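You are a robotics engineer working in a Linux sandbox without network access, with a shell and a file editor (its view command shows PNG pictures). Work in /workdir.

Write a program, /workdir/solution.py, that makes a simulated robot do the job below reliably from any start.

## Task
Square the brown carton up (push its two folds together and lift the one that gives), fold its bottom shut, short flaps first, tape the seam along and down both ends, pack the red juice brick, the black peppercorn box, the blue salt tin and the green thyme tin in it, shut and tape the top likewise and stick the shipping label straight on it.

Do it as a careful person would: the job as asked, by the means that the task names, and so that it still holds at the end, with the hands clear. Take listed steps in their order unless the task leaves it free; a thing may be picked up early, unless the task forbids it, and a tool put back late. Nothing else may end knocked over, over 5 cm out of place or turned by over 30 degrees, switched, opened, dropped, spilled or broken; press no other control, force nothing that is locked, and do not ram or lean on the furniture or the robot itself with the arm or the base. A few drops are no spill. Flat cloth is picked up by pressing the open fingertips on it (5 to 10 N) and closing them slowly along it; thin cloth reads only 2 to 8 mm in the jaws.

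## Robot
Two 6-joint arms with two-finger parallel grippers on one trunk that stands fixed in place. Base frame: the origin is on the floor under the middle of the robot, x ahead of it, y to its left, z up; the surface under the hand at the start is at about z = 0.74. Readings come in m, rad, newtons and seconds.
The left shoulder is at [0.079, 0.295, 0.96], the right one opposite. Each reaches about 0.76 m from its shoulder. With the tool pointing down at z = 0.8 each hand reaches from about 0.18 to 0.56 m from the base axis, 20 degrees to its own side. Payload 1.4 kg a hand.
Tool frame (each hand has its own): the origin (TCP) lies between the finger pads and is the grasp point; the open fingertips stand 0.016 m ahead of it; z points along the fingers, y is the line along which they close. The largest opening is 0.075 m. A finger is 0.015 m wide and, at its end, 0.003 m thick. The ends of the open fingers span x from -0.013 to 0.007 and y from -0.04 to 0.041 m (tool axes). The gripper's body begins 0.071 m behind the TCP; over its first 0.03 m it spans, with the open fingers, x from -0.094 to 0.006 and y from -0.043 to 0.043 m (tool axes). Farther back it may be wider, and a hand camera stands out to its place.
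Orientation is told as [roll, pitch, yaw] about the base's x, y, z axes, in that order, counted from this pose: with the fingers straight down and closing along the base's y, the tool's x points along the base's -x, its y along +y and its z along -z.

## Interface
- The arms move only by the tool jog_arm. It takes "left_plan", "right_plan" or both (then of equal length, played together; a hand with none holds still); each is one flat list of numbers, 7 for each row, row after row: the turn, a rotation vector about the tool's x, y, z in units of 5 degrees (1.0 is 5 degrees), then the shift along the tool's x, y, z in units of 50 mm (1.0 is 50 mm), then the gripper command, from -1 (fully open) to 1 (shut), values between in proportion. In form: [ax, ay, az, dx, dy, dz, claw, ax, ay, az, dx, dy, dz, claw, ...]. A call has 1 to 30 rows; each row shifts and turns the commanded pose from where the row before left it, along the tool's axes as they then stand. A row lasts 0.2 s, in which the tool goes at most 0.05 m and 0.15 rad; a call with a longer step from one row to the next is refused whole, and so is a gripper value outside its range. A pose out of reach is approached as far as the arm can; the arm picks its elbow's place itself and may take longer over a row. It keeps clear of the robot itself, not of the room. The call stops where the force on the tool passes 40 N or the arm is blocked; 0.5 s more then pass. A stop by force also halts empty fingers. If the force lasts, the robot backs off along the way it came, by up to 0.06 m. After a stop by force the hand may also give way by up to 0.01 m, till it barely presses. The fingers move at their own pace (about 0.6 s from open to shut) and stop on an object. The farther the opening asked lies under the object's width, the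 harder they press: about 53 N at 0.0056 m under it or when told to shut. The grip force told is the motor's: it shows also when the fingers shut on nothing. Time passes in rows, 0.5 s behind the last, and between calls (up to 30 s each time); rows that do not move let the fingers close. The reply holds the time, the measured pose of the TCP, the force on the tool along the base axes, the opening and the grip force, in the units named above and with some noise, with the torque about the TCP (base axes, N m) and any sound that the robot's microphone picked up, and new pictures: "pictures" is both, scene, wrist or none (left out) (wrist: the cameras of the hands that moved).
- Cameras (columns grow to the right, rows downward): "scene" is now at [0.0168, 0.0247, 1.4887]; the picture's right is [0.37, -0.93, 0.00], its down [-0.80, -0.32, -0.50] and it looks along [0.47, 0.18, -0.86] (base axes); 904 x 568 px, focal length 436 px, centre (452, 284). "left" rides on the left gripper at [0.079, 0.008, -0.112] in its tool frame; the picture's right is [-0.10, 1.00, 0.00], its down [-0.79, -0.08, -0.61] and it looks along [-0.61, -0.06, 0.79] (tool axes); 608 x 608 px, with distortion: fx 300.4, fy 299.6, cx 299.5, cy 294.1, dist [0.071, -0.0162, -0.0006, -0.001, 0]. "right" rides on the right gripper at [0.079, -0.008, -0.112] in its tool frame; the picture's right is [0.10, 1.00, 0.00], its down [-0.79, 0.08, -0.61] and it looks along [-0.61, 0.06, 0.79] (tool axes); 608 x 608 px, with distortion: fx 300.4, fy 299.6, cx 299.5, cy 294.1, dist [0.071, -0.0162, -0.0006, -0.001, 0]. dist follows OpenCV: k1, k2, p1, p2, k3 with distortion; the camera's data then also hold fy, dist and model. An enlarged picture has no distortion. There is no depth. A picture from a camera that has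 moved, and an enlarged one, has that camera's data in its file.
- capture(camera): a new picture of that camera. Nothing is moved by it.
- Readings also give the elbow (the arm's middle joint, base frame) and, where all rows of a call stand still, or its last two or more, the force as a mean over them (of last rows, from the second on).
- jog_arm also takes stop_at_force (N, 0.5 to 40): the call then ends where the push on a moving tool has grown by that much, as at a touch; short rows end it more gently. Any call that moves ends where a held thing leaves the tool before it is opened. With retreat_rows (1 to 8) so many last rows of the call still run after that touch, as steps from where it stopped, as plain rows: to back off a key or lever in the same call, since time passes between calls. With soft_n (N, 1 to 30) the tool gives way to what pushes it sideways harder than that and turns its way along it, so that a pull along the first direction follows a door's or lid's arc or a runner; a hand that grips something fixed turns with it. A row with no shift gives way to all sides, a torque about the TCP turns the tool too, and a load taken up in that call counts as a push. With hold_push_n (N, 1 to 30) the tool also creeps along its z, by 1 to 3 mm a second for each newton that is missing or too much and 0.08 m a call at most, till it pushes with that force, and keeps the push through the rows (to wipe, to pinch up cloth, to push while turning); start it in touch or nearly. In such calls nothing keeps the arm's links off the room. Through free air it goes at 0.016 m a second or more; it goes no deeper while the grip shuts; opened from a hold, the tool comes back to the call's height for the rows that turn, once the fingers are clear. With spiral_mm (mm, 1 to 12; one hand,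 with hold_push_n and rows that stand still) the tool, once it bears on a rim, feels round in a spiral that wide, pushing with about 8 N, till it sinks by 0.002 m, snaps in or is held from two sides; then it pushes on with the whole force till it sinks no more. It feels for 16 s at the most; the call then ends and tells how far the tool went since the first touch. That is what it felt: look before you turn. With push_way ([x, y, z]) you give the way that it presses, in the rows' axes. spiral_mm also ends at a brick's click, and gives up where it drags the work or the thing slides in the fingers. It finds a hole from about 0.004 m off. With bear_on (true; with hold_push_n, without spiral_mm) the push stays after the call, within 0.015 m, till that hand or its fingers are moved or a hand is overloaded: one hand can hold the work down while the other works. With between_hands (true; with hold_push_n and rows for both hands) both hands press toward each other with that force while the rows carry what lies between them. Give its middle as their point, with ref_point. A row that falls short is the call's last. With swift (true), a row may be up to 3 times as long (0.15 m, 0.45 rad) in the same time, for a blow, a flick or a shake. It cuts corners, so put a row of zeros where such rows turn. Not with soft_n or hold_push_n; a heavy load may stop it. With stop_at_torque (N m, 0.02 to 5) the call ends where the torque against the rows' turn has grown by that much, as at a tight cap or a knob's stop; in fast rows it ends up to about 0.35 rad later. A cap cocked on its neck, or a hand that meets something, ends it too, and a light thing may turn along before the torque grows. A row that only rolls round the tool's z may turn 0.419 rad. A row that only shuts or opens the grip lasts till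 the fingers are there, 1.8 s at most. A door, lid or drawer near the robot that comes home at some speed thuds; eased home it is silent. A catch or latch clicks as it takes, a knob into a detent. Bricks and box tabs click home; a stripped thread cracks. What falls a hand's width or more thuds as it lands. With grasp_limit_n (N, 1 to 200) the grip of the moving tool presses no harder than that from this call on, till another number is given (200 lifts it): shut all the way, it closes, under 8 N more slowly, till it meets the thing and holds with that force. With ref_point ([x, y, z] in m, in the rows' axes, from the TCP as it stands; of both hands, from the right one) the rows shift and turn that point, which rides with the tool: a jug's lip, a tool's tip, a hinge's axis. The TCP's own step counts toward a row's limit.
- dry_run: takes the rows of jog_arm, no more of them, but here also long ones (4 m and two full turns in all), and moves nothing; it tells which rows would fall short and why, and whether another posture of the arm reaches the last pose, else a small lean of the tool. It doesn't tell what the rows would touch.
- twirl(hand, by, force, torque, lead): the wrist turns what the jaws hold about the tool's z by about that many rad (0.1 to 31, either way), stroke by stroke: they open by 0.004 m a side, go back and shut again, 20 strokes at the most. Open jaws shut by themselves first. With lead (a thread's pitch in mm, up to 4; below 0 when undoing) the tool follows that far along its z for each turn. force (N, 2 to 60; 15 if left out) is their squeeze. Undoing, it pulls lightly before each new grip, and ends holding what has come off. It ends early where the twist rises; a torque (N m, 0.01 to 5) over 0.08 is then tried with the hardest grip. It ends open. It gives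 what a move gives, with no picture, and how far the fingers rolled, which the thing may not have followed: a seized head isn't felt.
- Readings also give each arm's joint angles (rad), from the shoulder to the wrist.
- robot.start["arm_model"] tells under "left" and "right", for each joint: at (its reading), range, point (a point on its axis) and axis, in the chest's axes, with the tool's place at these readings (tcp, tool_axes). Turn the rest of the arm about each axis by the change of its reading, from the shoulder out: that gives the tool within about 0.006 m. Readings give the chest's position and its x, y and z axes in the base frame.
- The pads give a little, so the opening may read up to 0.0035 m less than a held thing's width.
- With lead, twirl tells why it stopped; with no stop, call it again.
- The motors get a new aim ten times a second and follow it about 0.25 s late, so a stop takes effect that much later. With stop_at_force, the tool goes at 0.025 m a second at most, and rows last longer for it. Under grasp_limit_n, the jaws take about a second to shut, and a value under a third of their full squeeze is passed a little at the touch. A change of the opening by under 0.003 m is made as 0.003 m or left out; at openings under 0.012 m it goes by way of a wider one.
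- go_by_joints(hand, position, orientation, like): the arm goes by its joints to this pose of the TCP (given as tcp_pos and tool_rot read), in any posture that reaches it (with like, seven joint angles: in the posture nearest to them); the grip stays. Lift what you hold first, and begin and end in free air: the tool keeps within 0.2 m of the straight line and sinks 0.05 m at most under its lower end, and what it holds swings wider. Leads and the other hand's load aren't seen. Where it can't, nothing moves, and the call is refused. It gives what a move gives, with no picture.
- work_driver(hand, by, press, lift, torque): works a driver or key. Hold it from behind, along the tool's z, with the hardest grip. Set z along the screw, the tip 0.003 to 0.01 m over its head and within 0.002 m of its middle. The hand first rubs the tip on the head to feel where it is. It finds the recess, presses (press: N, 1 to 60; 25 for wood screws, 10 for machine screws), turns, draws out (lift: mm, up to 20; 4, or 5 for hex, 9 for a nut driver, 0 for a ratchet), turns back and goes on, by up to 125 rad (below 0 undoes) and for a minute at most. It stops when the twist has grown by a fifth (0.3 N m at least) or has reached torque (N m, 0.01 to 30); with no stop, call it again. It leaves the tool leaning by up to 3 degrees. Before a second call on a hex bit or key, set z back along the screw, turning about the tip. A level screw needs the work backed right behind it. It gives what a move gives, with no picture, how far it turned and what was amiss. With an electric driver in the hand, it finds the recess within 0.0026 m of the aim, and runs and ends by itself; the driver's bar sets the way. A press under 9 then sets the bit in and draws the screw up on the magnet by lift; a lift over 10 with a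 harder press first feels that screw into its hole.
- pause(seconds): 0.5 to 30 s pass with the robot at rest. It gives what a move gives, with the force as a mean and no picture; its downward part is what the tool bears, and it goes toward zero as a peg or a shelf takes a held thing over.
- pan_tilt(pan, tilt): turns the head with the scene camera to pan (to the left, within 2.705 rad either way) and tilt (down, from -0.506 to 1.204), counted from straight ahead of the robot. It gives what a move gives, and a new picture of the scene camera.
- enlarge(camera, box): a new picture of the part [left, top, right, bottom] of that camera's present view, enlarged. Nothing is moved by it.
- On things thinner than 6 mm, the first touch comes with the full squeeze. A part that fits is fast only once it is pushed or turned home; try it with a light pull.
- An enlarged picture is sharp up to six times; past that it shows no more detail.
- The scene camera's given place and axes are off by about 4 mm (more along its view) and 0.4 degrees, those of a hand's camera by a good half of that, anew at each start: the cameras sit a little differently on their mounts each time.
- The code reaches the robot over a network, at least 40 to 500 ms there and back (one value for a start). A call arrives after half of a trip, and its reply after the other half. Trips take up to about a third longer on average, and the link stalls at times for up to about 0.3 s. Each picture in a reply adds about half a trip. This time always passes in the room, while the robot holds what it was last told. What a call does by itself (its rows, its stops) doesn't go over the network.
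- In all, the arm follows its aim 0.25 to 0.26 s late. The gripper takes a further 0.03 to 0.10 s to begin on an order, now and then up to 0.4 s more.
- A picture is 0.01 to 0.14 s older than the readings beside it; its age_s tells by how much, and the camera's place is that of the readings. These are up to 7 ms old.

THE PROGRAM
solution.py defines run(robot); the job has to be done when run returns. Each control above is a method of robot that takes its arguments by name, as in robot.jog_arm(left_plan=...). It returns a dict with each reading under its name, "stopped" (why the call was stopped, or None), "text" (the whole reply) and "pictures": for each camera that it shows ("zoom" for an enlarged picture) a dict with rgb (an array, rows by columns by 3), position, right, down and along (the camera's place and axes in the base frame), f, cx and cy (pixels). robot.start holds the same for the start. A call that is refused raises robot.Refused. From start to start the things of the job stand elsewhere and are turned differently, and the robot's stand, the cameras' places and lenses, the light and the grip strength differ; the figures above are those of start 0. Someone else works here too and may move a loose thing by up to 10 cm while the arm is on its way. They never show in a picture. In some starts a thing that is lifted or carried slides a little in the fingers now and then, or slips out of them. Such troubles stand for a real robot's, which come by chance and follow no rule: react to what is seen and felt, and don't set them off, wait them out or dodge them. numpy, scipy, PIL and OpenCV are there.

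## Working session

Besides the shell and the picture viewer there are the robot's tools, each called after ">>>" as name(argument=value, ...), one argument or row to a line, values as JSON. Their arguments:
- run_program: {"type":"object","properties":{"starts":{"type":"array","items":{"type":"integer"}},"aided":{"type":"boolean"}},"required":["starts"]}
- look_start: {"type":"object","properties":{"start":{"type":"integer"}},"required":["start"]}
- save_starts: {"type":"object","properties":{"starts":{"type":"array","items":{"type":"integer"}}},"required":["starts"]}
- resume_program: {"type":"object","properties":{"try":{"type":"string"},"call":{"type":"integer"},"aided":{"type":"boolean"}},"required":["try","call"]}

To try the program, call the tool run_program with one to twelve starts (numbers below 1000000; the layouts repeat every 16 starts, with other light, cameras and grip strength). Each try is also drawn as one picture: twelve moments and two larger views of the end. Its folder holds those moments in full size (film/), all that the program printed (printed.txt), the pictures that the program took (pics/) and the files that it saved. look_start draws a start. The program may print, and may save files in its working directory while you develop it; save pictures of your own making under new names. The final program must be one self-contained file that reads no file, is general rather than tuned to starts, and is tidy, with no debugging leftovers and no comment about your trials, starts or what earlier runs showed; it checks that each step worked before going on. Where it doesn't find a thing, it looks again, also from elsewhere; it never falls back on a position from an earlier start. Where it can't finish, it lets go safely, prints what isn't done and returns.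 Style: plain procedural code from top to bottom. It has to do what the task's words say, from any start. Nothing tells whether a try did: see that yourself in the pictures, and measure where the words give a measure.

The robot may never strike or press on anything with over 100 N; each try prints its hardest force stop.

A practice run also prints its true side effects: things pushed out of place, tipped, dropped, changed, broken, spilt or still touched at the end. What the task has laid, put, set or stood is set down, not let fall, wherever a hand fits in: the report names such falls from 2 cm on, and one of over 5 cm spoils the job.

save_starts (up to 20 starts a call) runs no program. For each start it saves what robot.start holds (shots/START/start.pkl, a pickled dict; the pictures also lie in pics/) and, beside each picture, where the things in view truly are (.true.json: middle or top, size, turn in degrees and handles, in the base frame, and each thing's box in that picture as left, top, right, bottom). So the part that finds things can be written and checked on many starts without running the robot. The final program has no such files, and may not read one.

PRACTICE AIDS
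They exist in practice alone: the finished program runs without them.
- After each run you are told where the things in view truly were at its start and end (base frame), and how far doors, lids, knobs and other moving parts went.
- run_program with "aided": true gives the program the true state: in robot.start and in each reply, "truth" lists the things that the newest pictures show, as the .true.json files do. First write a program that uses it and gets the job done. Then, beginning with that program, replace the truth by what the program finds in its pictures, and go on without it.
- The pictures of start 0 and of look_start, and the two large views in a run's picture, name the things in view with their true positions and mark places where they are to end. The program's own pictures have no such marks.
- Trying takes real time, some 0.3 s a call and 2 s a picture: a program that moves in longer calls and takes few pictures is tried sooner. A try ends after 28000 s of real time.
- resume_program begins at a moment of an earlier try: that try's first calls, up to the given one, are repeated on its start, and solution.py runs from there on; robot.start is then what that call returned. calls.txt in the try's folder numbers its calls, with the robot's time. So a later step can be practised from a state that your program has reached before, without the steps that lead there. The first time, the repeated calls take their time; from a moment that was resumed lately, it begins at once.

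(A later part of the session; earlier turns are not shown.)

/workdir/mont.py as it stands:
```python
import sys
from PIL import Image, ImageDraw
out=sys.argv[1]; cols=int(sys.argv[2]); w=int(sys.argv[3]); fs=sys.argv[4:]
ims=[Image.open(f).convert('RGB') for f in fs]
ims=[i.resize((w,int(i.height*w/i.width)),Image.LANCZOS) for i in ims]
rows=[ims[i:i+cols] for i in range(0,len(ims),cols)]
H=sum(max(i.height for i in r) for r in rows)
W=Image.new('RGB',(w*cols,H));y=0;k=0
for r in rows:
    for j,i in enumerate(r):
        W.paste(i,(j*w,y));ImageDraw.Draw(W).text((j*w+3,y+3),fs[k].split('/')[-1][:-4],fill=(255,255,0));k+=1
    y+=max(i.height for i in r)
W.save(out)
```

```bash
cd /workdir && cat src/c_find.py src/h_pack.py
```

```text
# ---- the things, and where they are
LENGTH, WIDTH, HEIGHT, FLAP, BOARD = 0.21, 0.15, 0.106, 0.0755, 0.0035
LABEL = V(0.114, 0.076)
ITEMS = {'red juice brick': V(0.085, 0.048, 0.036), 'blue salt tin': V(0.052, 0.052, 0.04), 'green thyme tin': V(0.046, 0.046, 0.038), 'black peppercorn box': V(0.068, 0.044, 0.03)}
def offset(*p): return frame(np.eye(3), p)
def panels(K, skew=np.pi / 2, flaps=np.zeros((2, 4))):
    """The carton's boards as boxes: 4 walls (front, left, back, right), their bottom flaps, their top flaps."""
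    d = V(-np.cos(skew), np.sin(skew), 0) * WIDTH / 2
    ring = [-X * LENGTH / 2 - d, X * LENGTH / 2 - d, X * LENGTH / 2 + d, -X * LENGTH / 2 + d]
    walls, lids = [], [[], []]
    for i in range(4):
        p, q = ring[i], ring[(i + 1) % 4]; u = unit(q - p); out = V(u[1], -u[0], 0); mid = (p + q + out * BOARD) / 2; h = HEIGHT / 2 - 0.004 * (i % 2)
        walls.append(box(K @ frame(np.transpose([u, Z, out]), mid), norm(q - p), 2 * h, BOARD))
        for end, up in enumerate((-1, 1)):
            c, s = np.cos(flaps[end][i]), np.sin(flaps[end][i]); v = c * up * Z - s * out
            lids[end].append(box(K @ frame(np.transpose([u, v, c * up * out + s * Z]), mid + up * h * Z + v * FLAP / 2), norm(q - p) - 0.006, FLAP, BOARD))
    return walls + lids[0] + lids[1]
def lying(C, skew):
    """The frame of the carton lying on its front wall. C is that wall's frame: x toward the top flaps, y toward the left fold."""
    R = C[:3, [1, 2, 0]]
    return frame(R, C[:3, 3] + BOARD * Z + R @ V(-np.cos(skew), np.sin(skew), 0) * WIDTH / 2)
TOP = box(offset(0, 0, -0.012), 0.7, 0.95, 0.024)
LEAFLET = box(frame(ry(-60 * D), (0.076, 0, 0.132)), 0.305, 0.42, 0.003)
ROLL, HANDLE = box(offset(0.0345, 0.0075, 0), 0.108, 0.108, 0.048), box(offset(-0.089, -0.017, 0), 0.125, 0.019, 0.028)
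SHEET = box(offset(0, -WIDTH / 2, 0.005), HEIGHT + 2 * FLAP, LENGTH + WIDTH, 0.01)
# For each kind: its colour, its height, its plates to scan for, its bodies, the turns to try, its obstacles.
KINDS = {'table': ('grey', 0, [TOP], solids([TOP]), np.arange(-60, 61, 2.5), [box(offset(0, 0, -0.1), 4, 4, 0.2), box(offset(0, 0.625, 0), 4, 0.3, 4), box(offset(0.5, 0, 0), 0.3, 4, 4), box(offset(0, -1.005, 0), 0.7, 1, 0.085)]),
         'leaflet': ('white', 0, [LEAFLET], solids([LEAFLET]), np.arange(-30, 31, 5), [LEAFLET, box(offset(0.14, 0, 0.08), 0.1, 0.42, 0.16)]),
         'label': ('white', 0.075, [box(np.eye(4), *LABEL, 0)], solids([box(np.eye(4), *LABEL, 0.0005)]), np.arange(-60, 61, 8), [box(offset(0.026, 0, -0.0375), 0.118, 0.12, 0.075), box(offset(-0.045, 0, 0), 0.024, 0.1, 0.004)]),
         'gun': ('brown', 0.029, [ROLL, HANDLE], solids([ROLL], CYLINDER) + solids([HANDLE]), np.arange(0, 360, 6),
                 [box(offset(0.0345, 0.0075, 0), 0.11, 0.11, 0.058), box(offset(0.12, -0.03, 0), 0.07, 0.065, 0.058), box(offset(-0.09, -0.017, 0), 0.13, 0.024, 0.034)]),
         'carton': ('brown', 0, [SHEET], solids(panels(lying(np.eye(4), 2 * D), 2 * D)), np.arange(-90, 90, 4), [SHEET])}
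def item_kinds(name):
    """The ways in which an item can rest on the table, the upright one first."""
    colour, size = name.split()[0], ITEMS[name]; round_ = name.endswith('tin')
    for R in (np.eye(3), rx(90 * D), ry(90 * D))[:3 - round_]:
        whole = box(np.eye(4), *np.abs(R @ size)); turns = [0] if round_ and R[2, 2] > 0.5 else np.arange(0, 180, 15)
        yield colour, whole[1][2], [whole], solids([box(frame(R, 0 * Z), *size)], CYLINDER if round_ else CORNERS), np.array(turns), [whole]
def set_thing(name, T, kind=None):
    S['kind'][name] = kind = kind or S['kind'][name]; S['at'][name] = T = T if len(kind[4]) > 1 else offset(*T[:3, 3]); S['things'][name] = [(T @ B, half) for B, half in kind[5]]
def slots_show(pics, C):
    """How dark the slots between the flat carton's flaps are, if it lies in this frame."""
    lines = at(C, np.array([[(x * side, LENGTH / 2 - WIDTH + y, 0.012) for y in np.arange(-0.012, 0.0121, 0.001)] for x in np.arange(0.065, 0.12, 0.005) for side in (1, -1)]))
    light = np.vstack([sample(np.where(pic['hidden'], np.nan, tone(pic, 'white')), pixel(pic, lines), np.nan) for pic in pics])
    return np.nansum(np.median(light, 1) - light.min(1)) / max(np.isfinite(light).all(1).sum(), 1)
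def without_others(name, pics):
    """These pictures with the other things hidden that stand up from the table."""
    others = [b for n in S['at'] if n not in (name, 'table') for b in solids(S['things'][n])]
    return [dict(pic, hidden=pic['hidden'] | paint(pic, others)) for pic in pics]
def kinds(name): return list(item_kinds(name)) if name in ITEMS else [KINDS[name]]
def likely(kind, pics, T, half):
    """The few frames in this rectangle where a thing of this kind is most likely to be, and how far off they may be."""
    colour, height, plates, _, turns, _ = kind; margin = np.clip(max(half[1] for _, half in plates) / 8, 0.009, 0.02)
    return scan(pics, colour, plates, spread_over(frame(T[:3, :3], V(*T[:2, 3], TABLE + height)), half, margin), turns * D + heading(T[:3, 0]), margin), margin
def find(name, pics, T, half):
    """Search this rectangle for a thing: its frame, the share of its outline that is seen to fit, and its kind."""
    best = None, 0, None; pics = without_others(name, pics); half_turn = frame(rz(np.pi), -WIDTH * Y)
    for kind in kinds(name):
        frames, margin = likely(kind, pics, T, half)
        for G, slack in itertools.product(frames + [G @ half_turn for G in frames if name == 'carton'], (1.3 * margin, 2.2 * margin)):
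            G, share = refine(pics, kind[0], kind[3], G, slack)
            if share > best[1] + 0.2 * (kind is not best[2]) and (name != 'carton' or slots_show(pics, G) > slots_show(pics, G @ half_turn)): best = G, share, kind
    return best
def views(hand, point, near, far, count=100000):
    """Free postures in which the hand's camera sees this point from between these distances."""
    Q = S['rng'].uniform(LOW + V(0.5, 0.7, 0.6, 0.1, 0.15, 0.1), HIGH - V(0.9, 0.6, 0.3, 0.1, 0.15, 0.1), (count, 6))
    T = fk(hand, Q) @ S['mount'][hand]; v = point - T[:, :3, 3]; d = norm(v); v = unit(v)
    ok = (d > near) & (d < far) & (dot(v, T[:, :3, 2]) > np.cos(26 * D)) & (v[:, 2] < -0.55) & (dot(v, T[:, :3, 1]) < 0.1)
    ok &= np.min([box_gap(S['things']['plate'][0], point - v * d[:, None] * t) for t in np.linspace(0.2, 1, 9)], 0) > 0.03; Q = Q[ok]
    return Q[gap(hand, Q) > 0.05]
def look_at(point):
    """A picture of this point from the nearer hand's camera, clear of the fingers, or none."""
    hand = min(HANDS, key=lambda hand: norm(point - BASE[hand])); Q = views(hand, point, 0.25, 0.45)
    if not len(Q): return []
    T = fk(hand, Q) @ S['mount'][hand]; v = unit(point - T[:, :3, 3])
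    travel(hand, Q[(norm(Q - S['aim'][hand]) * 0.1 + v[:, 2] + 1.5 * dot(v, T[:, :3, 1])).argmin()], 0.075, room=0.04)
    pic = look(hand); park(hand)
    return [pic]
def park(*hands):
    """Bring these hands, or both, out of the head's view of the table."""
    for hand in hands or HANDS:
        Q = np.array([(turn if hand == 'left' else -turn, back, 1.5, 1.25, 0, 0) for turn in (0.3, 0.15, 0, -0.15) for back in (-0.35, -0.55, -0.75)])
        q = Q[np.minimum(gap(hand, Q, skip=['arm']), 0.045).argmax() if 'table' in S['at'] else 7]
        if norm(q - S['aim'][hand]) > 0.05: travel(hand, q)
def looks(pics):
    """These pictures, then pictures with the head turned, then pictures of the table from the hands."""
    yield list(pics) or [look('scene')]
    park(); yield [turn_head(S['pan'] + turn, 1.1) for turn in (0.6, -0.6)] + [turn_head(S['pan'])]
    for x, y in ((-0.15, -0.3), (-0.2, 0.3), (0.1, -0.1), (-0.2, 0), (0.1, 0.3)) * ('table' in S['at']):
        pics = look_at(at(S['at']['table'], x, y, 0))
        if pics: yield pics
def middle_of(name):
    """The middle of a thing, and how far it reaches from there."""
    P = np.vstack([at(T, points) for T, points in solids(S['things'][name])]); middle = (P.min(0) + P.max(0)) / 2
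    return middle, norm(P - middle).max()
SEEN = {'table': 0.45, 'leaflet': 0.35, 'carton': 0.4, 'label': 0.7, 'gun': 0.75}
def hunt(name, pics=()):
    """Search for a thing all over the table; a small one is made sure of in a close-up."""
    T, half = (S['at']['table'], TOP[1] - 0.03) if name != 'table' and 'table' in S['at'] else (place(0.45, -0.15, 0), V(0.35, 0.4))
    for pics in looks(pics):
        for G in likely(kinds(name)[0], without_others(name, pics), T, half)[0] if name in (*ITEMS, 'gun') and 'q' not in pics[0] else [None]:
            G, share, kind = find(name, pics, T, half) if G is None else find(name, [close_up(G[:3, 3], 0.1 if name in ITEMS else 0.18)], G, V(0.036, 0.036))
            if 'q' in pics[0] and share > 0.3: G, share, kind = find(name, look_at(G[:3, 3]) or pics, G, V(0.08, 0.08))
            P('  hunt', name, round(share, 2))  # dev
            if share > SEEN.get(name, 0.6):
                versus(name, G)  # dev
                return set_thing(name, G, kind)
    raise Failed('the %s is not to be seen' % name)
def check(name, pics, slack=0.012, part=0.85):
    """Fit a thing near its last place; gives whether it is still there."""
    colour, _, _, bodies, _, _ = S['kind'][name]; T, share = refine(without_others(name, pics), colour, bodies, S['at'][name], slack, part)
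    there = share > min(SEEN.get(name, 1), 0.6, part + 0.08)
    if there: set_thing(name, T)
    versus(name, T, '%.2f' % share)  # dev
    draw(pics[0], [[(T @ B, p) for B, p in bodies]], 'fit_%03d_%s.jpg' % (S['n'], name.split()[0]))  # dev
    return there
def watch():
    """Look whether the loose things in view are still in their places, and find those that are not."""
    pic = look('scene'); pic['hidden'] |= paint(pic, solids(S['things']['carton']))
    for name in [name for name in S['at'] if name in (*ITEMS, 'gun')]:
        seen = without_others(name, [pic]); colour, _, _, bodies, _, _ = S['kind'][name]; T = S['at'][name]
        if sample(seen[0]['hidden'], pixel(pic, np.vstack([at(T @ B, points) for B, points in bodies])), 1).mean() > 0.25: continue
        G, share = refine(seen, colour, bodies, T, 0.01, 0.5)
        if share < 0.5 or norm((G - T)[:3, 3]) > 0.008:
            P('  watch', name, round(share, 2), np.round((G - T)[:3, 3], 3))  # dev
            locate(name)
def locate(name):
    """Measure closely where a thing is, and search for it if it is not at its last place."""
    for _ in range(3):
        middle, size = middle_of(name)
        if check(name, [close_up(middle, size + 0.03)]): return
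        pics = look_at(middle)
        if pics and check(name, pics, 0.025): return
        hunt(name)
    raise Failed('the %s cannot be made out' % name)
def calibrate_head():
    """Learn how the head's camera sits on its mount, from pictures of the flat carton with the head turned several ways."""
    C = S['at']['carton']; middle = at(C, SHEET[0][:3, 3]); bodies = KINDS['carton'][3]; pics = []
    for turn, tilt in ((0.6, 1.0), (0, 0.75), (-0.6, 1.0), (0, 1.2)):
        turn_head(heading(middle) + turn, tilt); pics.append(close_up(middle, 0.2))
    spread = np.r_[[0.35 * D] * 3, 0.003, 0.003, 0.005, 0.02, 0.02, 0.1]
    x, share = fit_outline(pics, 'brown', lambda x: [(slid(C, x[6:]) @ B, points) for B, points in bodies], np.zeros(9), spread, (24, 12, 6, 4, 4), lambda x, pic: pic['told'] @ nudge(x[:6]))
    if share > 0.5: S['head'] = x[:6]; set_thing('carton', slid(C, x[6:]))
    P('head', round(share, 2), np.round(x[:3] / D, 2), np.round(x[3:6] * 1e3, 1))  # dev
    turn_head(S['pan'])
    return share > 0.5
ARM_SPREAD = np.r_[V(1, 1, 1, 2.5, 2.5, 2.5) * D, [0.07] * 6, [0.6 * D] * 3, [0.006] * 3, [0.25 * D] * 3, [0.002] * 3]
def calibrate(hand, count=14):
    """Learn where the arm truly stands, from pictures of the flat carton that its camera takes in many postures."""
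    C = S['at']['carton']; bodies = [(C @ B, points) for B, points in KINDS['carton'][3]]; mount = S['mount'][hand]
    Q = views(hand, at(C, SHEET[0][:3, 3]), 0.27, 0.42, 300000); stops, pics = list(Q[:1]), []
    while len(stops) < min(count, len(Q)): stops.append(Q[np.min([norm((Q - q) * V(2, 2, 2, 1, 1, 0.7)) for q in stops], 0).argmax()])
    while stops:
        travel(hand, stops.pop(np.argmin([norm(q - S['aim'][hand]) for q in stops])), 0.075, room=0.04); pics.append(look(hand))
    park(hand)
    x, share = fit_outline(pics, 'brown', lambda x: bodies, np.zeros(24), ARM_SPREAD, (40, 40, 24, 12, 6, 4), lambda x, pic: links(hand, pic['q'], x)[0] @ mount @ nudge(x[18:]))
    P('calibrated', hand, len(Q), round(share, 2), np.round(x[:6] / D, 1), np.round(x[6:12], 2), np.round(x[12:15] / D, 1), np.round(x[15:18] * 1e3))  # dev
    if share > 0.5: S['fix'][hand] = x
    return share > 0.5
def survey():
    """Find the table and all that is on it, and learn the cameras' and the arms' errors."""
    S['pan'] = 0; S['things']['unseen'] = [box(offset(0, 0, TABLE), 3, 3, 0.08)]; park()
    hunt('carton', [turn_head(pan) for pan in (0.5, -0.6, 0)]); S['pan'] = heading(S['at']['carton'][:3, 3]) / 2
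    if not any(calibrate_head() or hunt('carton') for _ in range(3)): raise Failed('the head does not agree with its camera')
    pics = [turn_head(S['pan'] + turn) for turn in (0.5, -0.5, 0)]
    for name in ('table', 'leaflet', 'label'): hunt(name, pics)
    for hand in HANDS:
        for attempt in range(3):
            locate('carton'); before = S['at']['carton']; good = calibrate(hand); locate('carton')
            if good and norm((S['at']['carton'] - before)[:3, 3]) < 0.005: break
        else: raise Failed('the %s arm does not agree with its camera' % hand)
    for name in ('gun', *ITEMS): hunt(name)
    del S['things']['unseen']; S['home'] = dict(S['at']); set_carton(lying(S['at']['carton'], 2 * D), 2 * D, np.zeros((2, 4)))
# ---- packing
FLOOR = TABLE + 2 * BOARD + 0.001
SLOTS = {'red juice brick': (-0.05, 0.034), 'black peppercorn box': (-0.05, -0.034), 'blue salt tin': (0.035, 0.034), 'green thyme tin': (0.035, -0.034)}
def bending_ways(K, flaps, i, angle):
    boards = panels(K, S['skew'], flaps); F, half = boards.pop(8 + (i + 2) % 4); sense = np.sign(angle)
    steps = [turned(flaps, 1, {i: a}) for a in np.linspace(flaps[1, i], angle * D, 9)]
    def way(*how):
        T = pinch(half[0], *how)
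        return [shifted(T, -0.05 * T[:3, 2]), T]
    R, rating = pick('right', F, ways(way, (1, -1), (120, 105, 135), half[0] - V(0.012, 0.027), (1, -1)), 0.012, width=0.03, skip=['arm'], carton=boards); yield R, rating, steps
    pitches = [(p, q) for p in (55, 45) for q in (40, 50)] if sense > 0 else [(p, q) for p in (0, -10, -20, -30) for q in (-20, -30)]
    L, rating = sweep('left', K, i, steps, 0.02 + 0.015 * (sense > 0), 0.058, pitches, ROLLS, (0, -0.02, 0.02), R, V(-0.04, 0, 0.13) if i % 2 else V(0, 0, 0.09), sense); yield L, rating, steps
def bend_flap(i, angle):
    """Hold the carton by the opposite top flap, and bend this one to this angle, from which it springs back."""
    K = S['K']; ((above, hold), _, steps), (L, _, _) = best(*bending_ways(K, S['flaps'], i, angle))
    pinch_flap('right', above, hold)
    width, force = (0.035, 3) if angle > 0 else (0.02, 5 if i % 2 else 7)
    travel('left', L[0], width); follow(K, {'left': (i, L, width, force)}, steps, hold, np.sign(angle))
    go('left', L[-3], L[-4], L[-5], L[-1]); push('right', hold, 0 * Z); jaws('right', 0.03); go('right', above)
    set_carton(K, S['skew'], turned(steps[-1], 1, {i: min(angle, 0) / 2 * D}))
def bend(i, angle):
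    work(lambda: bend_flap(i, angle), lambda: measure(1, some_flaps(1, [i], 10)) and (S['flaps'][1, i] < -25 * D if angle < 0 else S['flaps'][1, i] > -15 * D))
def item_grip(half, lean, turn):
    """The hand's pose in an item's frame: the jaws close along its y, on its upper part."""
    return frame(rz(turn * D), 0 * Z) @ tool(lean, 0, 180, (half[0] - half[1]) * 0.5, 0, half[2] - 0.02)
def item_balls(half): return np.column_stack([np.vstack([CORNERS, CORNERS[::2] * V(1, 0, 1), CORNERS[::2] * V(0, 1, 1)]) * (half - 0.006), np.full(16, 0.006)])
def jaws_for(half): return min(2 * half[1] + 0.022, 0.075)
LEANS = 0, 8, 15, 22, -8, 32
def taking_way(name, G, lean):
    """The best way down onto this item in this frame, with the fingers leaning so far."""
    half = S['things'][name][0][1]; turns = range(0, 360, 20) if abs(half[0] - half[1]) < 0.001 else (0, 180)
    return pick('left', G, ways(lambda t: [shifted(item_grip(half, lean, t), z * Z) for z in (0.08, 0)], turns), 0.008, width=jaws_for(half), skip=[name])
def take_item(name, lean):
    G, half = S['things'][name][0]; (_, grip), _ = best(taking_way(name, G, lean))[0]
    take('left', name, inv(G) @ grip, jaws_for(half), 2 * half[1], 10); carry('left', inv(item_grip(half, lean, 0)), item_balls(half)); S['load']['left'] = Z, 0 * Z
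    go('left', shifted(pose('left'), 0.08 * Z))
def move_item(name, work):
    """Set an item down on a free spot, far from the place of the work."""
    def carry_item():
        locate(name); G, half = S['things'][name][0]; lean = search(lambda a: [taking_way(name, G, a)[1]], LEANS, np.arange(6) * 0.02)[0]
        def rate(T):
            yield min(inside(T[:3, 3]) - 0.04, clearance([(shifted(T, half[2] * Z), half)], name) - 0.02) / 0.03
            yield from (taking_way(name, T, lean)[1], taking_way(name, T, 8)[1])
        spots = [frame(rz(heading(p - BASE['left'])), p) for p in spread_over(S['at']['table'] @ offset(0, 0, half[2]), TOP[1], 0.025) if 0.22 < norm((p - BASE['left'])[:2]) < 0.52 and p[0] > 0.2]
        goal = search(rate, spots, [0.5 - min(norm((T - work)[:2, 3]), 0.5) for T in spots])[0]; (_, down), _ = best(taking_way(name, goal, lean))[0]
        P('  item', name, np.round(G[:2, 3], 3), np.round(goal[:2, 3], 3), lean)  # dev
        take_item(name, lean); S['taken']['left'] = name, down @ inv(S['taken']['left'][2]) @ S['taken']['left'][1], down; put_back('left')
    def seen():
        park(); locate(name)
        return True
    persist(carry_item, seen, strict=True)
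def plan_room(rate, choices, prices):
    """The best choice, its rating, and the items that have to be moved for it, if that helps much."""
    choice, rating = search(rate, choices, prices); items = {name: S['things'].pop(name) for name in ITEMS if name in S['things'] and rating < 0.75}; in_the_way = []
    other, better = search(rate, choices, prices) if items else (choice, rating)
    if better > rating + 0.25:
        choice, rating = other, better
        for name in items:
            S['things'][name] = items[name]
            if search(rate, [choice], [0])[1] < rating - 0.15: in_the_way.append(name); del S['things'][name]
    S['things'].update(items)
    return choice, rating, in_the_way
def make_room(rate, choices, prices):
    """The best of these frames for the carton and its rating, with the items moved out of its way."""
    choice, rating, in_the_way = plan_room(rate, choices, prices)
    for name in in_the_way: move_item(name, choice)
    return choice, rating
def packing_ways(name, lean):
    """The best way to take this item with the fingers leaning so far, and to set it into the carton."""
    G, half = S['things'][name][0]; K = S['K']; grip = item_grip(half, lean, 0)
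    yield taking_way(name, G, lean)
    def way(tilt, pitch, turn, du):
        T = frame(rx(tilt * D) @ ry(pitch * D) @ rz(turn * D), V(*SLOTS[name], FLOOR - TABLE + half[2] + 0.015) + du * X) @ grip; entry = tool(15, 0, 180, -0.06, 0, 0.215)
        over = shifted(T, V(0, -T[1, 2] * 0.03, 0.04))
        return [entry, tool(15, 0, 180, -0.02, 0, 0.16), between(tool(15, 0, 180, -0.02, 0, 0.16), over, 0.6), over, T]
    options = ways(way, np.sign(SLOTS[name][1]) * V(12, 17, 22), (0, 6, -6, 12), (0, 10, -10), (0, 0.006, -0.006)); carry('left', inv(grip), item_balls(half))
    rated = pick('left', place(*K[:2, 3], heading(np.sign(K[0, 0]) * K[:3, 0])), options, 0.01, width=2 * half[1] + 0.008, skip=[name]); carry('left', None, None)
    yield rated
def put_in(name):
    """Take an item gently with the left hand, and set it down in its corner of the carton."""
    def plan(): return search(lambda a: (r for _, r in packing_ways(name, a)), LEANS, np.arange(6) * 0.02)
    def lower():
        go('left', way[1]); servo('left', way[1], 1); go('left', *way[2:4], speed=0.08); servo('left', way[3], limit=6)
        go('left', shifted(way[4], -0.008 * Z), speed=0.05); T = pose('left') @ inv(item_grip(half, lean, 0))
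        loc(np.eye(4), name)  # dev
        if T[2, 3] > FLOOR + half[2] + 0.022 or opening('left') < half[1]: raise Failed('the %s does not get to the bottom' % name)
        release('left', 2 * half[1] + 0.01); S['packed'].append(name)
        S['things'].setdefault('packed', []).append(box(frame(rz(heading(T[:3, 0])), V(*T[:2, 3], FLOOR + half[2])), *2 * half))
        P('   item', TR[name], np.round(T[:3, 3], 3))  # dev
    locate(name); lean, rating = plan()
    if rating < 0.5 and rating < max(list(packing_ways(name, a))[1][1] for a in LEANS) - 0.25: move_item(name, S['K']); lean, rating = plan()
    _, (way, _) = best(*packing_ways(name, lean)); half = S['things'][name][0][1]
    take_item(name, lean); travel('left', way[0], speed=0.15); trouble = attempt(lower)
    go('left', *[T for T in way[:0:-1] if T[2, 3] > tip('left')[2] - 0.015], way[0])
    if trouble: raise Failed(trouble)
def pack():
    """Spread the top flaps that are in the way, put the items in, and raise the near flap again."""
    near = ends(S['K'])[0]; S['packed'] = []
    bend(sides(S['K'], (0, 2))[0], -85); bend(near, -110)
    mark('spread')  # dev
    for name in SLOTS: persist(lambda: put_in(name), lambda: measure() and name in S['packed'])
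    del S['things']['packed']
    mark('filled')  # dev
    bend(near, 55)
```

```bash
cd /workdir && cat src/e_gun.py src/g_tape.py src/i_label.py; cat o.py dg.sh mm.sh ed.py
```

```text
# ---- taking things, and the tape gun; its frame has x from the handle toward the roller, and z up where it lies
ROLLER, WEIGHT = V(0.1415, -0.0505, 0), V(0.02, -0.005, 0)
GUN_BALLS = np.array([(*(V(0.0345, 0.0075) + 0.027 * level(a * D)[:2]), 0, 0.035) for a in range(0, 360, 60)] + [(*ROLLER[:2], z, 0.013) for z in (-0.018, 0, 0.018)]
                     + [(0.128, -0.028, z, 0.007) for z in (-0.02, 0, 0.02)] + [(0.1, -0.025, -0.022, 0.012)] + [(x, -0.017, 0, 0.018) for x in (-0.14, -0.11, -0.08, -0.05)])
def take(hand, name, grip, width, size, force):
    """Bring the open hand over a thing, make sure with its camera that the thing is there, and grip it where it is so thick."""
    travel(hand, shifted(S['at'][name] @ grip, 0.08 * Z), width)
    if not check(name, [look(hand)], 0.012, 0.35): raise Failed('the %s is not where it was' % name)
    T = S['at'][name] @ grip; servo(hand, shifted(T, 0.04 * Z)); go(hand, T, speed=0.06); servo(hand, T, limit=5)
    if tip(hand)[2] - T[2, 3] > 0.006: raise Failed('the hand does not get down on the %s' % name)
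    jaws(hand, 0, grasp_limit_n=force)
    if abs(opening(hand) - size) > 0.007: raise Failed('the %s is not in the hand' % name)
    S['taken'][hand] = name, S['at'].pop(name), T; del S['things'][name]
    return T
def release(hand, width):
    S['load'][hand] = S['held'][hand] = S['taken'][hand] = None; jaws(hand, width, grasp_limit_n=200)
def put_back(hand):
    """Set what the hand holds down where it was taken; if it has slipped out, it will have to be searched for."""
    name, G, T = S['taken'][hand]; width = opening(hand)
    if width > 0.008: travel(hand, shifted(T, 0.08 * Z), speed=0.15); go(hand, shifted(T, 0.015 * Z)); servo(hand, shifted(T, 0.004 * Z), limit=5); S['load'][hand] = None; go(hand, T, speed=0.05)
    release(hand, min(width + 0.024, 0.075)); set_thing(name, G)
    if width > 0.008: go(hand, shifted(T, 0.08 * Z))
# The hand's poses in the gun's frame; in the first, which is for taping, the camera is on the roller's side.
GRIPS = [tool(lean, 0, camera, x, -0.017, 0) @ offset(0, 0, 0.018) for lean, camera, x in ((15, 0, -0.05), (15, 180, -0.06), (0, 180, -0.068), (28, 180, -0.055))]
def gun_reach(grip, *frames):
    options = ways(lambda: [shifted(grip, z * Z) for z in (0.08, 0)])
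    return min(pick('right', G, options, 0.015, width=0.045, touch=['table'], skip=['gun', 'arm'])[1] for G in frames)
def take_gun(grip):
    S['grip'] = grip; T = take('right', 'gun', grip, 0.055, 0.021, 200)
    carry('right', inv(grip), GUN_BALLS); S['load']['right'] = 3.8 * Z, at(inv(grip), WEIGHT)
    go('right', shifted(T, 0.08 * Z))
    gun('lifted')  # dev
def move_gun(G):
    """Lay the gun into this frame."""
    def carry_gun():
        take_gun(search(lambda grip: [gun_reach(grip, S['at']['gun'], G)], GRIPS, np.arange(4) * 0.02)[0])
        S['taken']['right'] = 'gun', G, G @ S['grip']; put_back('right')
    def there():
        park(); locate('gun')
        return norm((S['at']['gun'] - G)[:3, 3]) < 0.02 and norm((S['at']['gun'] - G)[:3, 0]) < 0.15
    if not np.allclose(G, S['at']['gun']): persist(carry_gun, there)
def gun_spot(ratings, otherwise):
    """The best frame for the gun that leaves the work these ratings; one from which it can't be taken for taping is rated otherwise."""
    now = S['at']['gun']
    def rate(G):
        set_thing('gun', G); yield 1 if G is now else clearance(S['things']['gun'], 'gun') / 0.015
        yield max(gun_reach(GRIPS[0], G), otherwise)
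        yield max(gun_reach(grip, now, G) for grip in GRIPS)
        yield max(gun_reach(grip, S['home']['gun'], G) for grip in GRIPS)
        yield from ratings()
    points = spread_over(S['at']['table'] @ offset(0, -0.15, 0.029), V(0.305, 0.28), 0.025)
    spots = [frame(rz(turn * D + heading(p - BASE['right'])), p) @ offset(*-WEIGHT) for p in points if norm(p - BASE['right']) < 0.62 for turn in range(-110, 111, 15)]
    G, rating = search(rate, [now] + spots, [0] + [0.25 - 0.5 * min(norm(at(T, GUN_BALLS[:, :3]) - V(0.43, -0.05, TABLE)).min(), 0.4) for T in spots]); set_thing('gun', now)
    P('  gun spot', np.round(G[:2, 3], 3), round(heading(G[:3, 0]) / D), round(rating, 2), 'ready', round(gun_reach(GRIPS[0], G), 1))  # dev
    return G
def clear_gun():
    """Lay the gun where it is out of the way while the carton is opened."""
    things = dict(S['things']); del S['things']['gun']; goal, rating, in_the_way = plan_room(opening_rating, *opening_spots())
    for name in in_the_way: del S['things'][name]
    P('  opening', np.round(goal[:2, 3], 3), round(heading(goal[:3, 0]) / D), round(rating, 2), in_the_way)  # dev
    def ratings():
        yield from (r + 1 - rating for r in opening_rating(goal))
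        yield sheet_path(sheet(), goal)[1]
    G = gun_spot(ratings, 0.6); S['things'] = things; move_gun(G)
def gun(tag):  # dev
    g=truth().get('red tape gun');G=pose('right')@inv(S['grip']);E=inv(G)
    P('   gun',tag,'off',(np.round(at(E,g['centre'])*1e3),round(g['yaw']-heading(G[:3,0])/D),g['tilt']) if g else None,'F',np.round(felt('right',at(inv(S['grip']),ROLLER)),1),'o',opening('right'))
# ---- taping
END = LENGTH / 2 + BOARD
def seam(K):
    """The frame on the middle of the upper seam: x along it toward the robot, z up."""
    return frame(rz(heading(-np.sign(K[0, 0]) * K[:3, 0])), K[:3, 3] + (HEIGHT / 2 + BOARD) * Z)
def gun_pose(p, tilt):
    """The hand's pose in the seam's frame, with the gun's roller at this place and its handle tilted forward."""
    R = ry(tilt * D) @ np.column_stack([-Z, -X, Y])
    return frame(R, p - R @ ROLLER) @ (S['grip'] if S['held']['right'] is not None else GRIPS[0])
def roller(H): return at(inv(H) @ pose('right') @ inv(S['grip']), ROLLER)
def press_roller(H, p, tilt, force, hold):
    """Bring the roller to this place with this force, while the left hand holds the carton against it; gives the force still wanting."""
    F = H[:3, :3] @ force; point = at(inv(S['grip']), ROLLER); aims = {'right': bear('right', H @ gun_pose(p, tilt), F, point)}
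    if hold is not None: aims['left'] = bear('left', hold, -0.8 * F * V(1, 1, 0) - 16 * Z)
    r = play(aims, 0.05)
    P('  roller', np.round(roller(H), 3), np.round(p, 3), round(tilt), np.round(force, 1), np.round(H[:3, :3].T @ felt('right', point), 1), 'L', np.round(at(inv(H), tip('left')), 3), re.findall('heard.*', r['text'])); show()  # dev
def wanting(H, error):
    """The force that moves the roller by this much."""
    J = H[:3, :3].T @ jacobian('right', joints('right'), at(inv(S['grip']), ROLLER))[:3]
    return np.linalg.solve(J / STIFF @ J.T, error)
def roll(H, into, step, goal, tilt, hold):
    """Roll along a face of the carton in steps, keeping to the seam's line, till the roller has come as far as goal."""
    start = roller(H); way = unit(step); force = 6 * into + V(0.7, 0, 2) * way; free = 1 - np.abs(into)
    for _ in range(30):
        left = goal - dot(roller(H), way)
        if left < 0.003: return
        p = roller(H) * V(1, 0, 1) + way * min(left, norm(step)); press_roller(H, p, tilt(p), force, hold)
        if dot(roller(H) - start, into) > 0.02: raise Failed('the roller has run off the carton')
        force = 6 * into + free * np.clip(force + V(0.6, 0.4, 0.6) * wanting(H, free * (p - roller(H))), V(-3, -2, -5), V(3, 2, 5))
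    raise Failed('the roller is stuck')
def hover(H, p, tilt, hold, near):
    """Bring the roller to this place through the air."""
    force = 0 * Z
    for _ in range(5):
        press_roller(H, p, tilt, force, hold)
        if (np.abs(p - roller(H)) < near).all(): return force
        force = force + 0.8 * wanting(H, p - roller(H))
    return force
def taping_ways(K, flaps):
    """The right hand's way with the gun, and the left hand's holds on the near end and on the far end of the seam."""
    H = seam(K); carton = panels(K, S['skew'], turned(flaps, upper_end(K), dict.fromkeys(range(4), 90 * D))); held = S['held']['right']; r = END + 0.012
    way = [gun_pose(V(x, 0, z), tilt) for x, z, tilt in ((-r - 0.035, -0.047, 3), (-r, 0.022, 3), (0.06 - r, 0.012, 3), (0, 0.012, 20), (r, 0.012, 52), (r, -0.055, 52), (r, -0.055, 25), (r + 0.03, 0.045, 25))]
    if held is None: carry('right', inv(GRIPS[0]), GUN_BALLS)
    rated = [pick('right', H, ways(lambda: way), 0.012, width=0.022, skip=['carton', 'arm'])]; Q = ik('right', H @ np.array(way))[0]
    for other, rise, places, sides, towards in ((Q[:3], 0.07, (0.07, 0.08, 0.06), [0], [180]), (Q[4:7], 0.035, (-0.04, -0.07, -0.01, 0.02), (0, -0.018, -0.036), range(60, 241, 30))):
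        options = ways(lambda x, y, lean, toward, camera: [tool(lean, toward, camera, x, y, z) for z in (rise, 0)], places, sides, (20, 12), towards, (180, 0))
        rated.append(pick('left', H, options, 0.015, width=0.06, touch=['carton'], other=other, carton=carton))
    S['held']['right'] = held
    return rated
def hold_long_flaps(H, hold):
    """Catch both long flaps with the left hand's open fingers, and press them shut."""
    K = S['K']; end = upper_end(K); first = np.clip(S['flaps'][end, [0, 2]].min(), 35 * D, 70 * D)
    on_both = lambda angle, width, more=0: shifted(hold, ((WIDTH - width) / 2 / np.tan(angle) + more) * Z)
    travel('left', on_both(first, 0.075, 0.035), 0.075); servo('left', on_both(first, 0.075, 0.022))
    for a, width, force in ((first, 0.075, 2), ((first + 70 * D) / 2, 0.064, 6), (72 * D, 0.05, 10), (90 * D, 0.044, 16)):
        push('left', on_both(a, width), -force * Z, widths={'left': width})
        loc(H, round(a / D))  # dev
    if at(inv(H), tip('left'))[2] > 0.008: raise Failed('the long flaps do not shut')
    set_carton(K, S['skew'], turned(S['flaps'], end, dict.fromkeys(range(4), 90 * D)))
def lift_off(hand, T, away=0.05 * Z): push(hand, T, 0 * Z, 0.1); go(hand, shifted(T, away))
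def tape():
    """Roll the gun up the far wall, along the seam and down the near wall, and cut the tape."""
    H = seam(S['K']); A = H[:3, :3]; _, ((_, hold), _), ((above, far_hold), _) = best(*taping_ways(S['K'], S['flaps']))
    hold_long_flaps(H, hold); p = V(-END - 0.012, 0, -0.047); upright = lambda p: 3; S['heard'] = ''
    travel('right', H @ gun_pose(p - 0.035 * X, 3), speed=0.15); servo('right', H @ gun_pose(p - 0.012 * X, 3))
    press_roller(H, p, 3, 6 * X, hold); roll(H, X, 0.008 * Z, -0.014, upright, hold); far = roller(H)[0]; near = far + 2 * END + 0.022
    press_roller(H, roller(H), 3, 0.5 * X + 1.5 * Z, hold); hover(H, V(far, 0, 0.022), 3, hold, V(0.02, 0.02, 0.005))
    force = hover(H, V(far + 0.022, 0, 0.02), 3, hold, V(0.005, 0.006, 0.01)); press_roller(H, V(far + 0.022, 0, 0.011), 3, force * X - 6 * Z, hold)
    if roller(H)[2] < -0.003: raise Failed('the roller has missed the top')
    roll(H, -Z, 0.014 * X, far + 0.06, upright, hold); press_roller(H, roller(H), 3, -8 * Z, None); lift_off('left', hold, A @ V(0.02, 0, 0.06)); park('left')
    roll(H, -Z, 0.014 * X, near - 0.028, lambda p: np.interp(p[0], (-0.04, END - 0.02), (3, 52)), None); top = roller(H)[2]
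    hold = far_hold; travel('left', above, 0.05); go('left', hold); push('left', hold, -16 * Z)
    hover(H, V(near, 0, top), 52, hold, V(0.004, 0.01, 0.01)); hover(H, V(near, 0, top - 0.026), 52, hold, V(0.008, 0.005, 0.005))
    press_roller(H, V(near - 0.004, 0, top - 0.026), 52, -6 * X, hold); roll(H, -X, -0.009 * Z, 0.063 - top, lambda p: 52, hold); p = roller(H)
    P(S['heard'])  # dev
    whole = 'snap' not in S['heard'] and S['heard'].count('rip') >= 8; S['heard'] = ''
    for tilt in (44, 36, 29, 22):
        press_roller(H, p, tilt, -4 * X, hold)
        if 'snap' in S['heard']: break
    S['taped'] = whole; press_roller(H, p + 0.03 * X, tilt, 0 * X, hold); go('right', H @ gun_pose(p + V(0.03, 0, 0.1), tilt)); lift_off('left', hold, (above - hold)[:3, 3])
    if not whole: raise Failed('the tape has not run from end to end')
def tape_seam():
    """Take the gun from its place, tape the upper seam, and put the gun back."""
    end = upper_end(S['K']); S['taped'] = False
    def run_tape():
        best(*taping_ways(S['K'], S['flaps'])); locate('gun')
        if gun_reach(GRIPS[0], S['at']['gun']) < 0.6: move_gun(gun_spot(lambda: [clearance(S['things']['carton']) / 0.1], -2))
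        take_gun(GRIPS[0]); tape(); park('left'); put_back('right')
    work(run_tape, lambda: measure(1, long_flaps(end, 8)) and S['taped'] and S['flaps'][end, [0, 2]].min() > 78 * D)
# ---- the label
def label_grip(lean, camera, x=0.0, z=0.0):
    """A pose in the label's frame with the jaws on its near end."""
    return tool(lean, 0, camera, 0.016 - LABEL[0] / 2 + x, 0, z)
def label_spot():
    """The frame that the label is to have on the left half of the top."""
    return seam(S['K']) @ frame(rz(np.pi), -0.032 * Y)
def label_ways(camera):
    """The left hand's ways to peel the label off and to lay it down, far end first."""
    free = LABEL[0] - 0.016; peel = (-0.045, 0), (0, 0), (-0.005, 0.03), (-0.03, 0.09)
    lay = [(free - np.sqrt(free ** 2 - min(z, 0.05) ** 2), z) for z in (0.075, 0.05, 0.035, 0.02, 0.006)] + [(-0.04, 0.015)]
    yield pick('left', S['at']['label'], ways(lambda lean: [label_grip(lean, camera, *p) for p in peel], (70, 65, 60, 52)), 0.01, width=0.03, touch=['label'])
    yield pick('left', label_spot(), ways(lambda lean: [label_grip(lean, camera, *p) for p in lay], (62, 56, 50)), 0.006, width=0, touch=['carton'])
def dabs(*places):
    """The right hand's poses over and on these places of the label."""
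    options = ways(lambda lean, toward, camera: [tool(lean, toward, camera, x, y, z) for x, y in places for z in (0.025, 0)], (12, 5), (90, 45, 0, 135), range(0, 360, 45))
    return best(pick('right', label_spot(), options, 0.015, width=0.03, touch=['carton']))[0][0].reshape(-1, 2, 4, 4)
def lay_label():
    """Peel the label off its feeder, lay it on the carton, and hold it there while the fingers let go."""
    locate('label'); S['things']['label'].pop()
    ((near, grip, *lift), _), ((above, *lay, off), _) = best(*label_ways(search(lambda camera: (r for _, r in label_ways(camera)), (90, -90), (0, 0.01))[0]))
    travel('left', near, 0.03); servo('left', near); was = S['at']['label']
    if not check('label', [close_up(was[:3, 3], 0.1)], 0.012, 0.5) or norm((S['at']['label'] - was)[:3, 3]) > 0.006: raise Failed('the label is not where it was')
    S['things']['label'].pop(); go('left', grip, speed=0.05); servo('left', grip, limit=5); jaws('left', 0); go('left', *lift, speed=0.06)
    lab('lifted')  # dev
    carry('left', np.eye(4), np.array([(x, 0, z, 0.03) for x in (-0.015, 0.015) for z in (0.04, 0.07)])); travel('left', above, speed=0.15); carry('left', None, None); servo('left', above)
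    lab('above')  # dev
    if check('label', [close_up(was[:3, 3], 0.1)]): raise Failed('the label has stayed on its feeder')
    R = axes(above[:3, 2], label_spot()[:3, 1])[:, [2, 0, 1]] @ ry(5 * D); held = frame(R, tip('left')) @ offset(LABEL[0] / 2 - 0.016, 0, 0)
    T, share = refine([close_up(held[:3, 3], 0.12)], 'white', KINDS['label'][3], held, 0.02, 0.5)
    P('  label held', round(share, 2), np.round(at(inv(held), T[:3, 3]), 3), round(heading((inv(held) @ T)[:3, 0]) / D, 1))  # dev
    if share > 0.6: *lay, off = held @ inv(T) @ np.array([*lay, off])
    go('left', *lay, speed=0.04); servo('left', lay[-1], limit=5); (over, hold), = dabs((0.035, 0))
    lab('laid')  # dev
    travel('right', over, 0.03); servo('right', shifted(hold, 0.012 * Z)); push('right', hold, -6 * Z)
    play({'left': bear('left', shifted(lay[-1], 0.004 * Z))}, widths={'left': 0.014}); go('left', off, speed=0.04); park('left'); lift_off('right', hold, 0.03 * Z)
    lab('free')  # dev
def label_lies():
    """Look whether the label lies straight on the top."""
    measure(); goal = label_spot(); T, share = refine([close_up(goal[:3, 3], 0.14)], 'white', KINDS['label'][3], goal, 0.02)
    P('  label lies', round(share, 2), np.round(at(inv(goal), T[:3, 3]), 3), round(heading((inv(goal) @ T)[:3, 0]) / D, 1))  # dev
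    return share > 0.5 and norm((T - goal)[:3, 0]) < 10 * D
def stick_label():
    persist(lay_label, label_lies); spots = dabs(*[(x, y) for x in (0.035, 0, -0.035) for y in (0.015, -0.015)]); travel('right', spots[0][0], 0.03)
    for over, on in spots: go('right', over); push('right', on, -5 * Z); push('right', over, 0 * Z)
    lab('dabbed')  # dev
    if not label_lies(): raise Failed('the label does not lie straight')
def lab(tag):  # dev
    T = label_spot(); t = truth().get('shipping label')
    P('   label', tag, t and (np.round(at(inv(T), t['centre']), 3), round(t['yaw'] + 90 - heading(T[:3, 0]) / D), t['tilt'], t['foot_top_z']), 'tip', np.round(at(inv(T), tip('left')), 3), np.round(felt('left'), 1), opening('left'))
# offline helper: from o import *; load('082_start10','surveyed'); p=pic(file)
import json,glob,time,sys,pickle,re
for f in sorted(glob.glob('src/*.py')): exec(compile(open(f).read(),f,'exec'),globals())
def P(*a): print(*a)
def load(run,name):
    s,t=pickle.loads(pickle.load(open(sorted(glob.glob('runs/'+run+'*'))[0]+'/marks.pkl','rb'))[name]);S.update(s);TR.clear();TR.update(t)
def joints(h): return S['aim'][h]
def pic(f):
    p=json.load(open(f[:-4]+'.json'));p={k:(np.array(v) if isinstance(v,list) else v) for k,v in p.items()};p['rgb']=cv2.imread(f)[:,:,::-1].copy();p=picture(p)
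    if 'zoom' in f or 'scene' in f: p['T']=p['T']@nudge(S.get('head',np.zeros(6)))
    return p
# dg.sh run_start from [width] [to]: compact digest with choices
sh lg.sh $1 "$2" 1500 '^(#|      |  shares|sync|left_|  search|   ft|  roller)' | grep -v "^ chose.* 0.0\(1[0-9]*\|2\|08\|05\|04\) {}" | sed "/${4:-^ZZZ}/q" | sed 's/^ T \([^ ]*\) (\[\([^]]*\)\], \([-0-9]*\).0, \([0-9]*\)) */\1 \2 \3,\4 /; s/^ T \([^ ]*\) None */\1 /; s/ [rl]w:[0-9]*//g; s/== measured/M/; s/front wall err.* K/K/; s/long axis //; s/; the commanded.*//; s/bf:/:/g; s/tf:/^/g; s/, /,/g; s/(\([-0-9.]*\))/\1/g; s/\([ ,[(-]\)0\./\1./g; s/.reach.: (\([-.0-9]*,[0-9]*\),[^)]*)/reach \1/' | grep -v "^turn\|^ T \|^(\|^${SKIP:-ZZZ}\|^ chose.* -1\.0\| item {" | tr '\n' '|' | tr -d "'" | cut -c1-${3:-2000}; echo
# mm.sh mark last run... : mock runs, two at a time, one line each
m=$1; l=$2; shift; shift
printf '%s\n' "$@" | OMP_NUM_THREADS=1 OPENBLAS_NUM_THREADS=1 xargs -P2 -I{} sh -c "python mock.py {} $m $l > /tmp/mock_{}.txt 2>&1"
for r in "$@"; do echo "$r: $(sed 's/  */ /g; s/\[ /[/g; s/ \]/]/g' /tmp/mock_$r.txt | grep -v ^Stopped | tr '\n' '|' | cut -c1-${W:-900})"; done
def sub(f,*pairs):
    s=open('src/'+f).read()
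    for a,b in zip(pairs[::2],pairs[1::2]):
        assert s.count(a)==1,(f,s.count(a),a[:60]);s=s.replace(a,b)
    open('src/'+f,'w').write(s)
```

```bash
cd /workdir && for r in 098_start17 098_start16; do ls runs/$r/pics/*zoom.png | tail -3; grep -a "== measured" runs/$r/log.txt | tail -2; done; python mont.py /tmp/m.jpg 3 600 $(ls runs/098_start17/pics/*zoom.png | tail -1) $(ls runs/098_start16/pics/*zoom.png | tail -1) runs/094_start16/pics/303_zoom.png; cat mock.py | head -50; cat /tmp/t.py
```

```text
runs/098_start17/pics/842_zoom.png
runs/098_start17/pics/843_zoom.png
runs/098_start17/pics/844_zoom.png
  == measured 0.70 front wall err [-3.  3.  8.] K [ 0.418 -0.037  0.803] long axis 160.1 skew 89.7 [[86, 87, 75, 89], [-39, 0, 12, 4]]
  == measured 0.71 front wall err [-3.  3.  8.] K [ 0.418 -0.037  0.803] long axis 160.1 skew 89.8 [[86, 87, 75, 89], [-39, 0, 12, 4]]
runs/098_start16/pics/940_zoom.png
runs/098_start16/pics/965_zoom.png
runs/098_start16/pics/979_zoom.png
  == measured 0.77 front wall err [-3.  2.  6.] K [ 0.432 -0.027  0.801] long axis 159.4 skew 90.6 [[90, 87, 81, 90], [-29, 92, 0, 94]]
  == measured 0.85 front wall err [-3.  1.  6.] K [ 0.442 -0.041  0.801] long axis 151.8 skew 91.3 [[90, 87, 81, 90], [-29, 92, 0, 93]]
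# mock.py run mark [last]: run the job from a mark with a perfect robot and no pictures
import sys,pickle,glob,re,time,numpy as np
from scipy.spatial.transform import Rotation as Rot
src=''.join(open(f).read() for f in sorted(glob.glob('src/*.py')))
src=re.sub(r"(?m)^( +)if (?!min\(r\[1\]).*: raise Failed\(.*$",r'\1pass',src)
G={'__name__':'sol'};exec(compile(src,'sol','exec'),G);S=G['S'];open('/tmp/mock_src.py','w').write(src)
s,t=pickle.loads(pickle.load(open(glob.glob('runs/'+sys.argv[1]+'*')[0]+'/marks.pkl','rb'))[sys.argv[2]]);S.update(s);G['TR'].update(t)
V=len(sys.argv)>4;T0=[time.time()]
def P(*a):
    l=' '.join(map(str,a))
    if l.startswith('  chose'):
        if not V: return
    elif not re.match(('BEGIN|'*V+'TROUBLE|FAILED|UNREACH|DONE|  (opening|gun spot|move|tip|spot|item)'),l): return
    print(l.replace('np.float64','')[:170]+(' [%.0fs]'%(time.time()-T0[0]) if l[0] in 'BD' else ''),flush=True)
class Mock:
    class Refused(Exception): pass
    def __getattr__(self,n):
        def f(**kw):
            for h in ('left','right'):
                if h+'_plan' in kw:
                    rows=np.reshape(kw[h+'_plan'],(-1,7));assert np.linalg.norm(rows[:,:3],axis=1).max()*5*np.pi/180<=0.15 and np.linalg.norm(rows[:,3:6],axis=1).max()<=1,rows
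            return dict(S['last'],t=S['last']['t']+1)
        return f
S['last']={'left_joint angles':[],'right_joint angles':[],'t':0,'text':'','stopped':None,'left_tcp_pos':0,'left_opening':0.003,'right_opening':0.003};S['robot']=Mock()
G['TRUE']={h:S['aim'][h] for h in S['aim']}
def bear(hand,T,force=0,point=0): return list(G['ik'](hand,np.reshape(T,(-1,4,4)))[0])
def measure(skew=1,flaps=1,hands=G['HANDS']):
    G['park'](*hands);S.pop('before',None);return True
def roll(H,into,step,goal,tilt,hold):
    p=G['roller'](H);w=G['unit'](step);p=p+w*(goal-p@w);G['press_roller'](H,p,tilt(p),0*w,hold);S['heard']+='rip'*9
nop=lambda *a,**k:True
G.update(P=P,joints=lambda h:S['aim'][h],bear=bear,measure=measure,roll=roll,**dict.fromkeys('locate check watch look close_up loc show gun lab mark label_lies report versus turn_head'.split(),nop),begin=nop,restore=lambda:S['step'],LAST=int(sys.argv[3]) if len(sys.argv)>3 else 99)
best0=G['best']
def best(*rated):
    r=[round(float(x[1]),1) for x in rated]
    if min(r)<0.5: print('   low',sys._getframe(1).f_code.co_name,r)
    return best0(*rated)
G['best']=best
G['opening']=lambda h:0.02
G['run'](S['robot'])
from o import *
load('092_start21','creased0'); S['quiet']=True; f0=S['flaps'].copy()
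for n in ITEMS: S['things'].pop(n,None)
for end in (0,1):
  for x,y,t in ((0.415,-0.045,162),(0.40,-0.045,162),(0.43,-0.045,162),(0.415,-0.085,162),(0.415,-0.005,162),(0.415,-0.045,155),(0.415,-0.045,169),(0.445,-0.045,162),(0.43,-0.045,155)):
    S['flaps']=np.zeros((2,4)) if end==0 else turned(np.zeros((2,4)),0,dict.fromkeys(range(4),90*D)); K=standing(x,y,t*D,end); left,right=sides(K,(0,2)); near,far=ends(K)
    fl=turned(S['flaps'],end,{left:-47*D}); cr=turned(fl,end,{1:48*D,3:48*D}); lk=turned(fl,end,{1:86*D,3:86*D,left:44*D}); set_carton(K,S['skew'],fl)
    t0=time.time(); S['quiet']=(x,y,t)!=(0.415,-0.045,162)
    print(end,x,y,t,np.round([w[1] for w in locking_ways(K,cr)],1),'right',np.round([w[1] for w in long_flap_ways(K,lk,right)],1),round(time.time()-t0,1))
```

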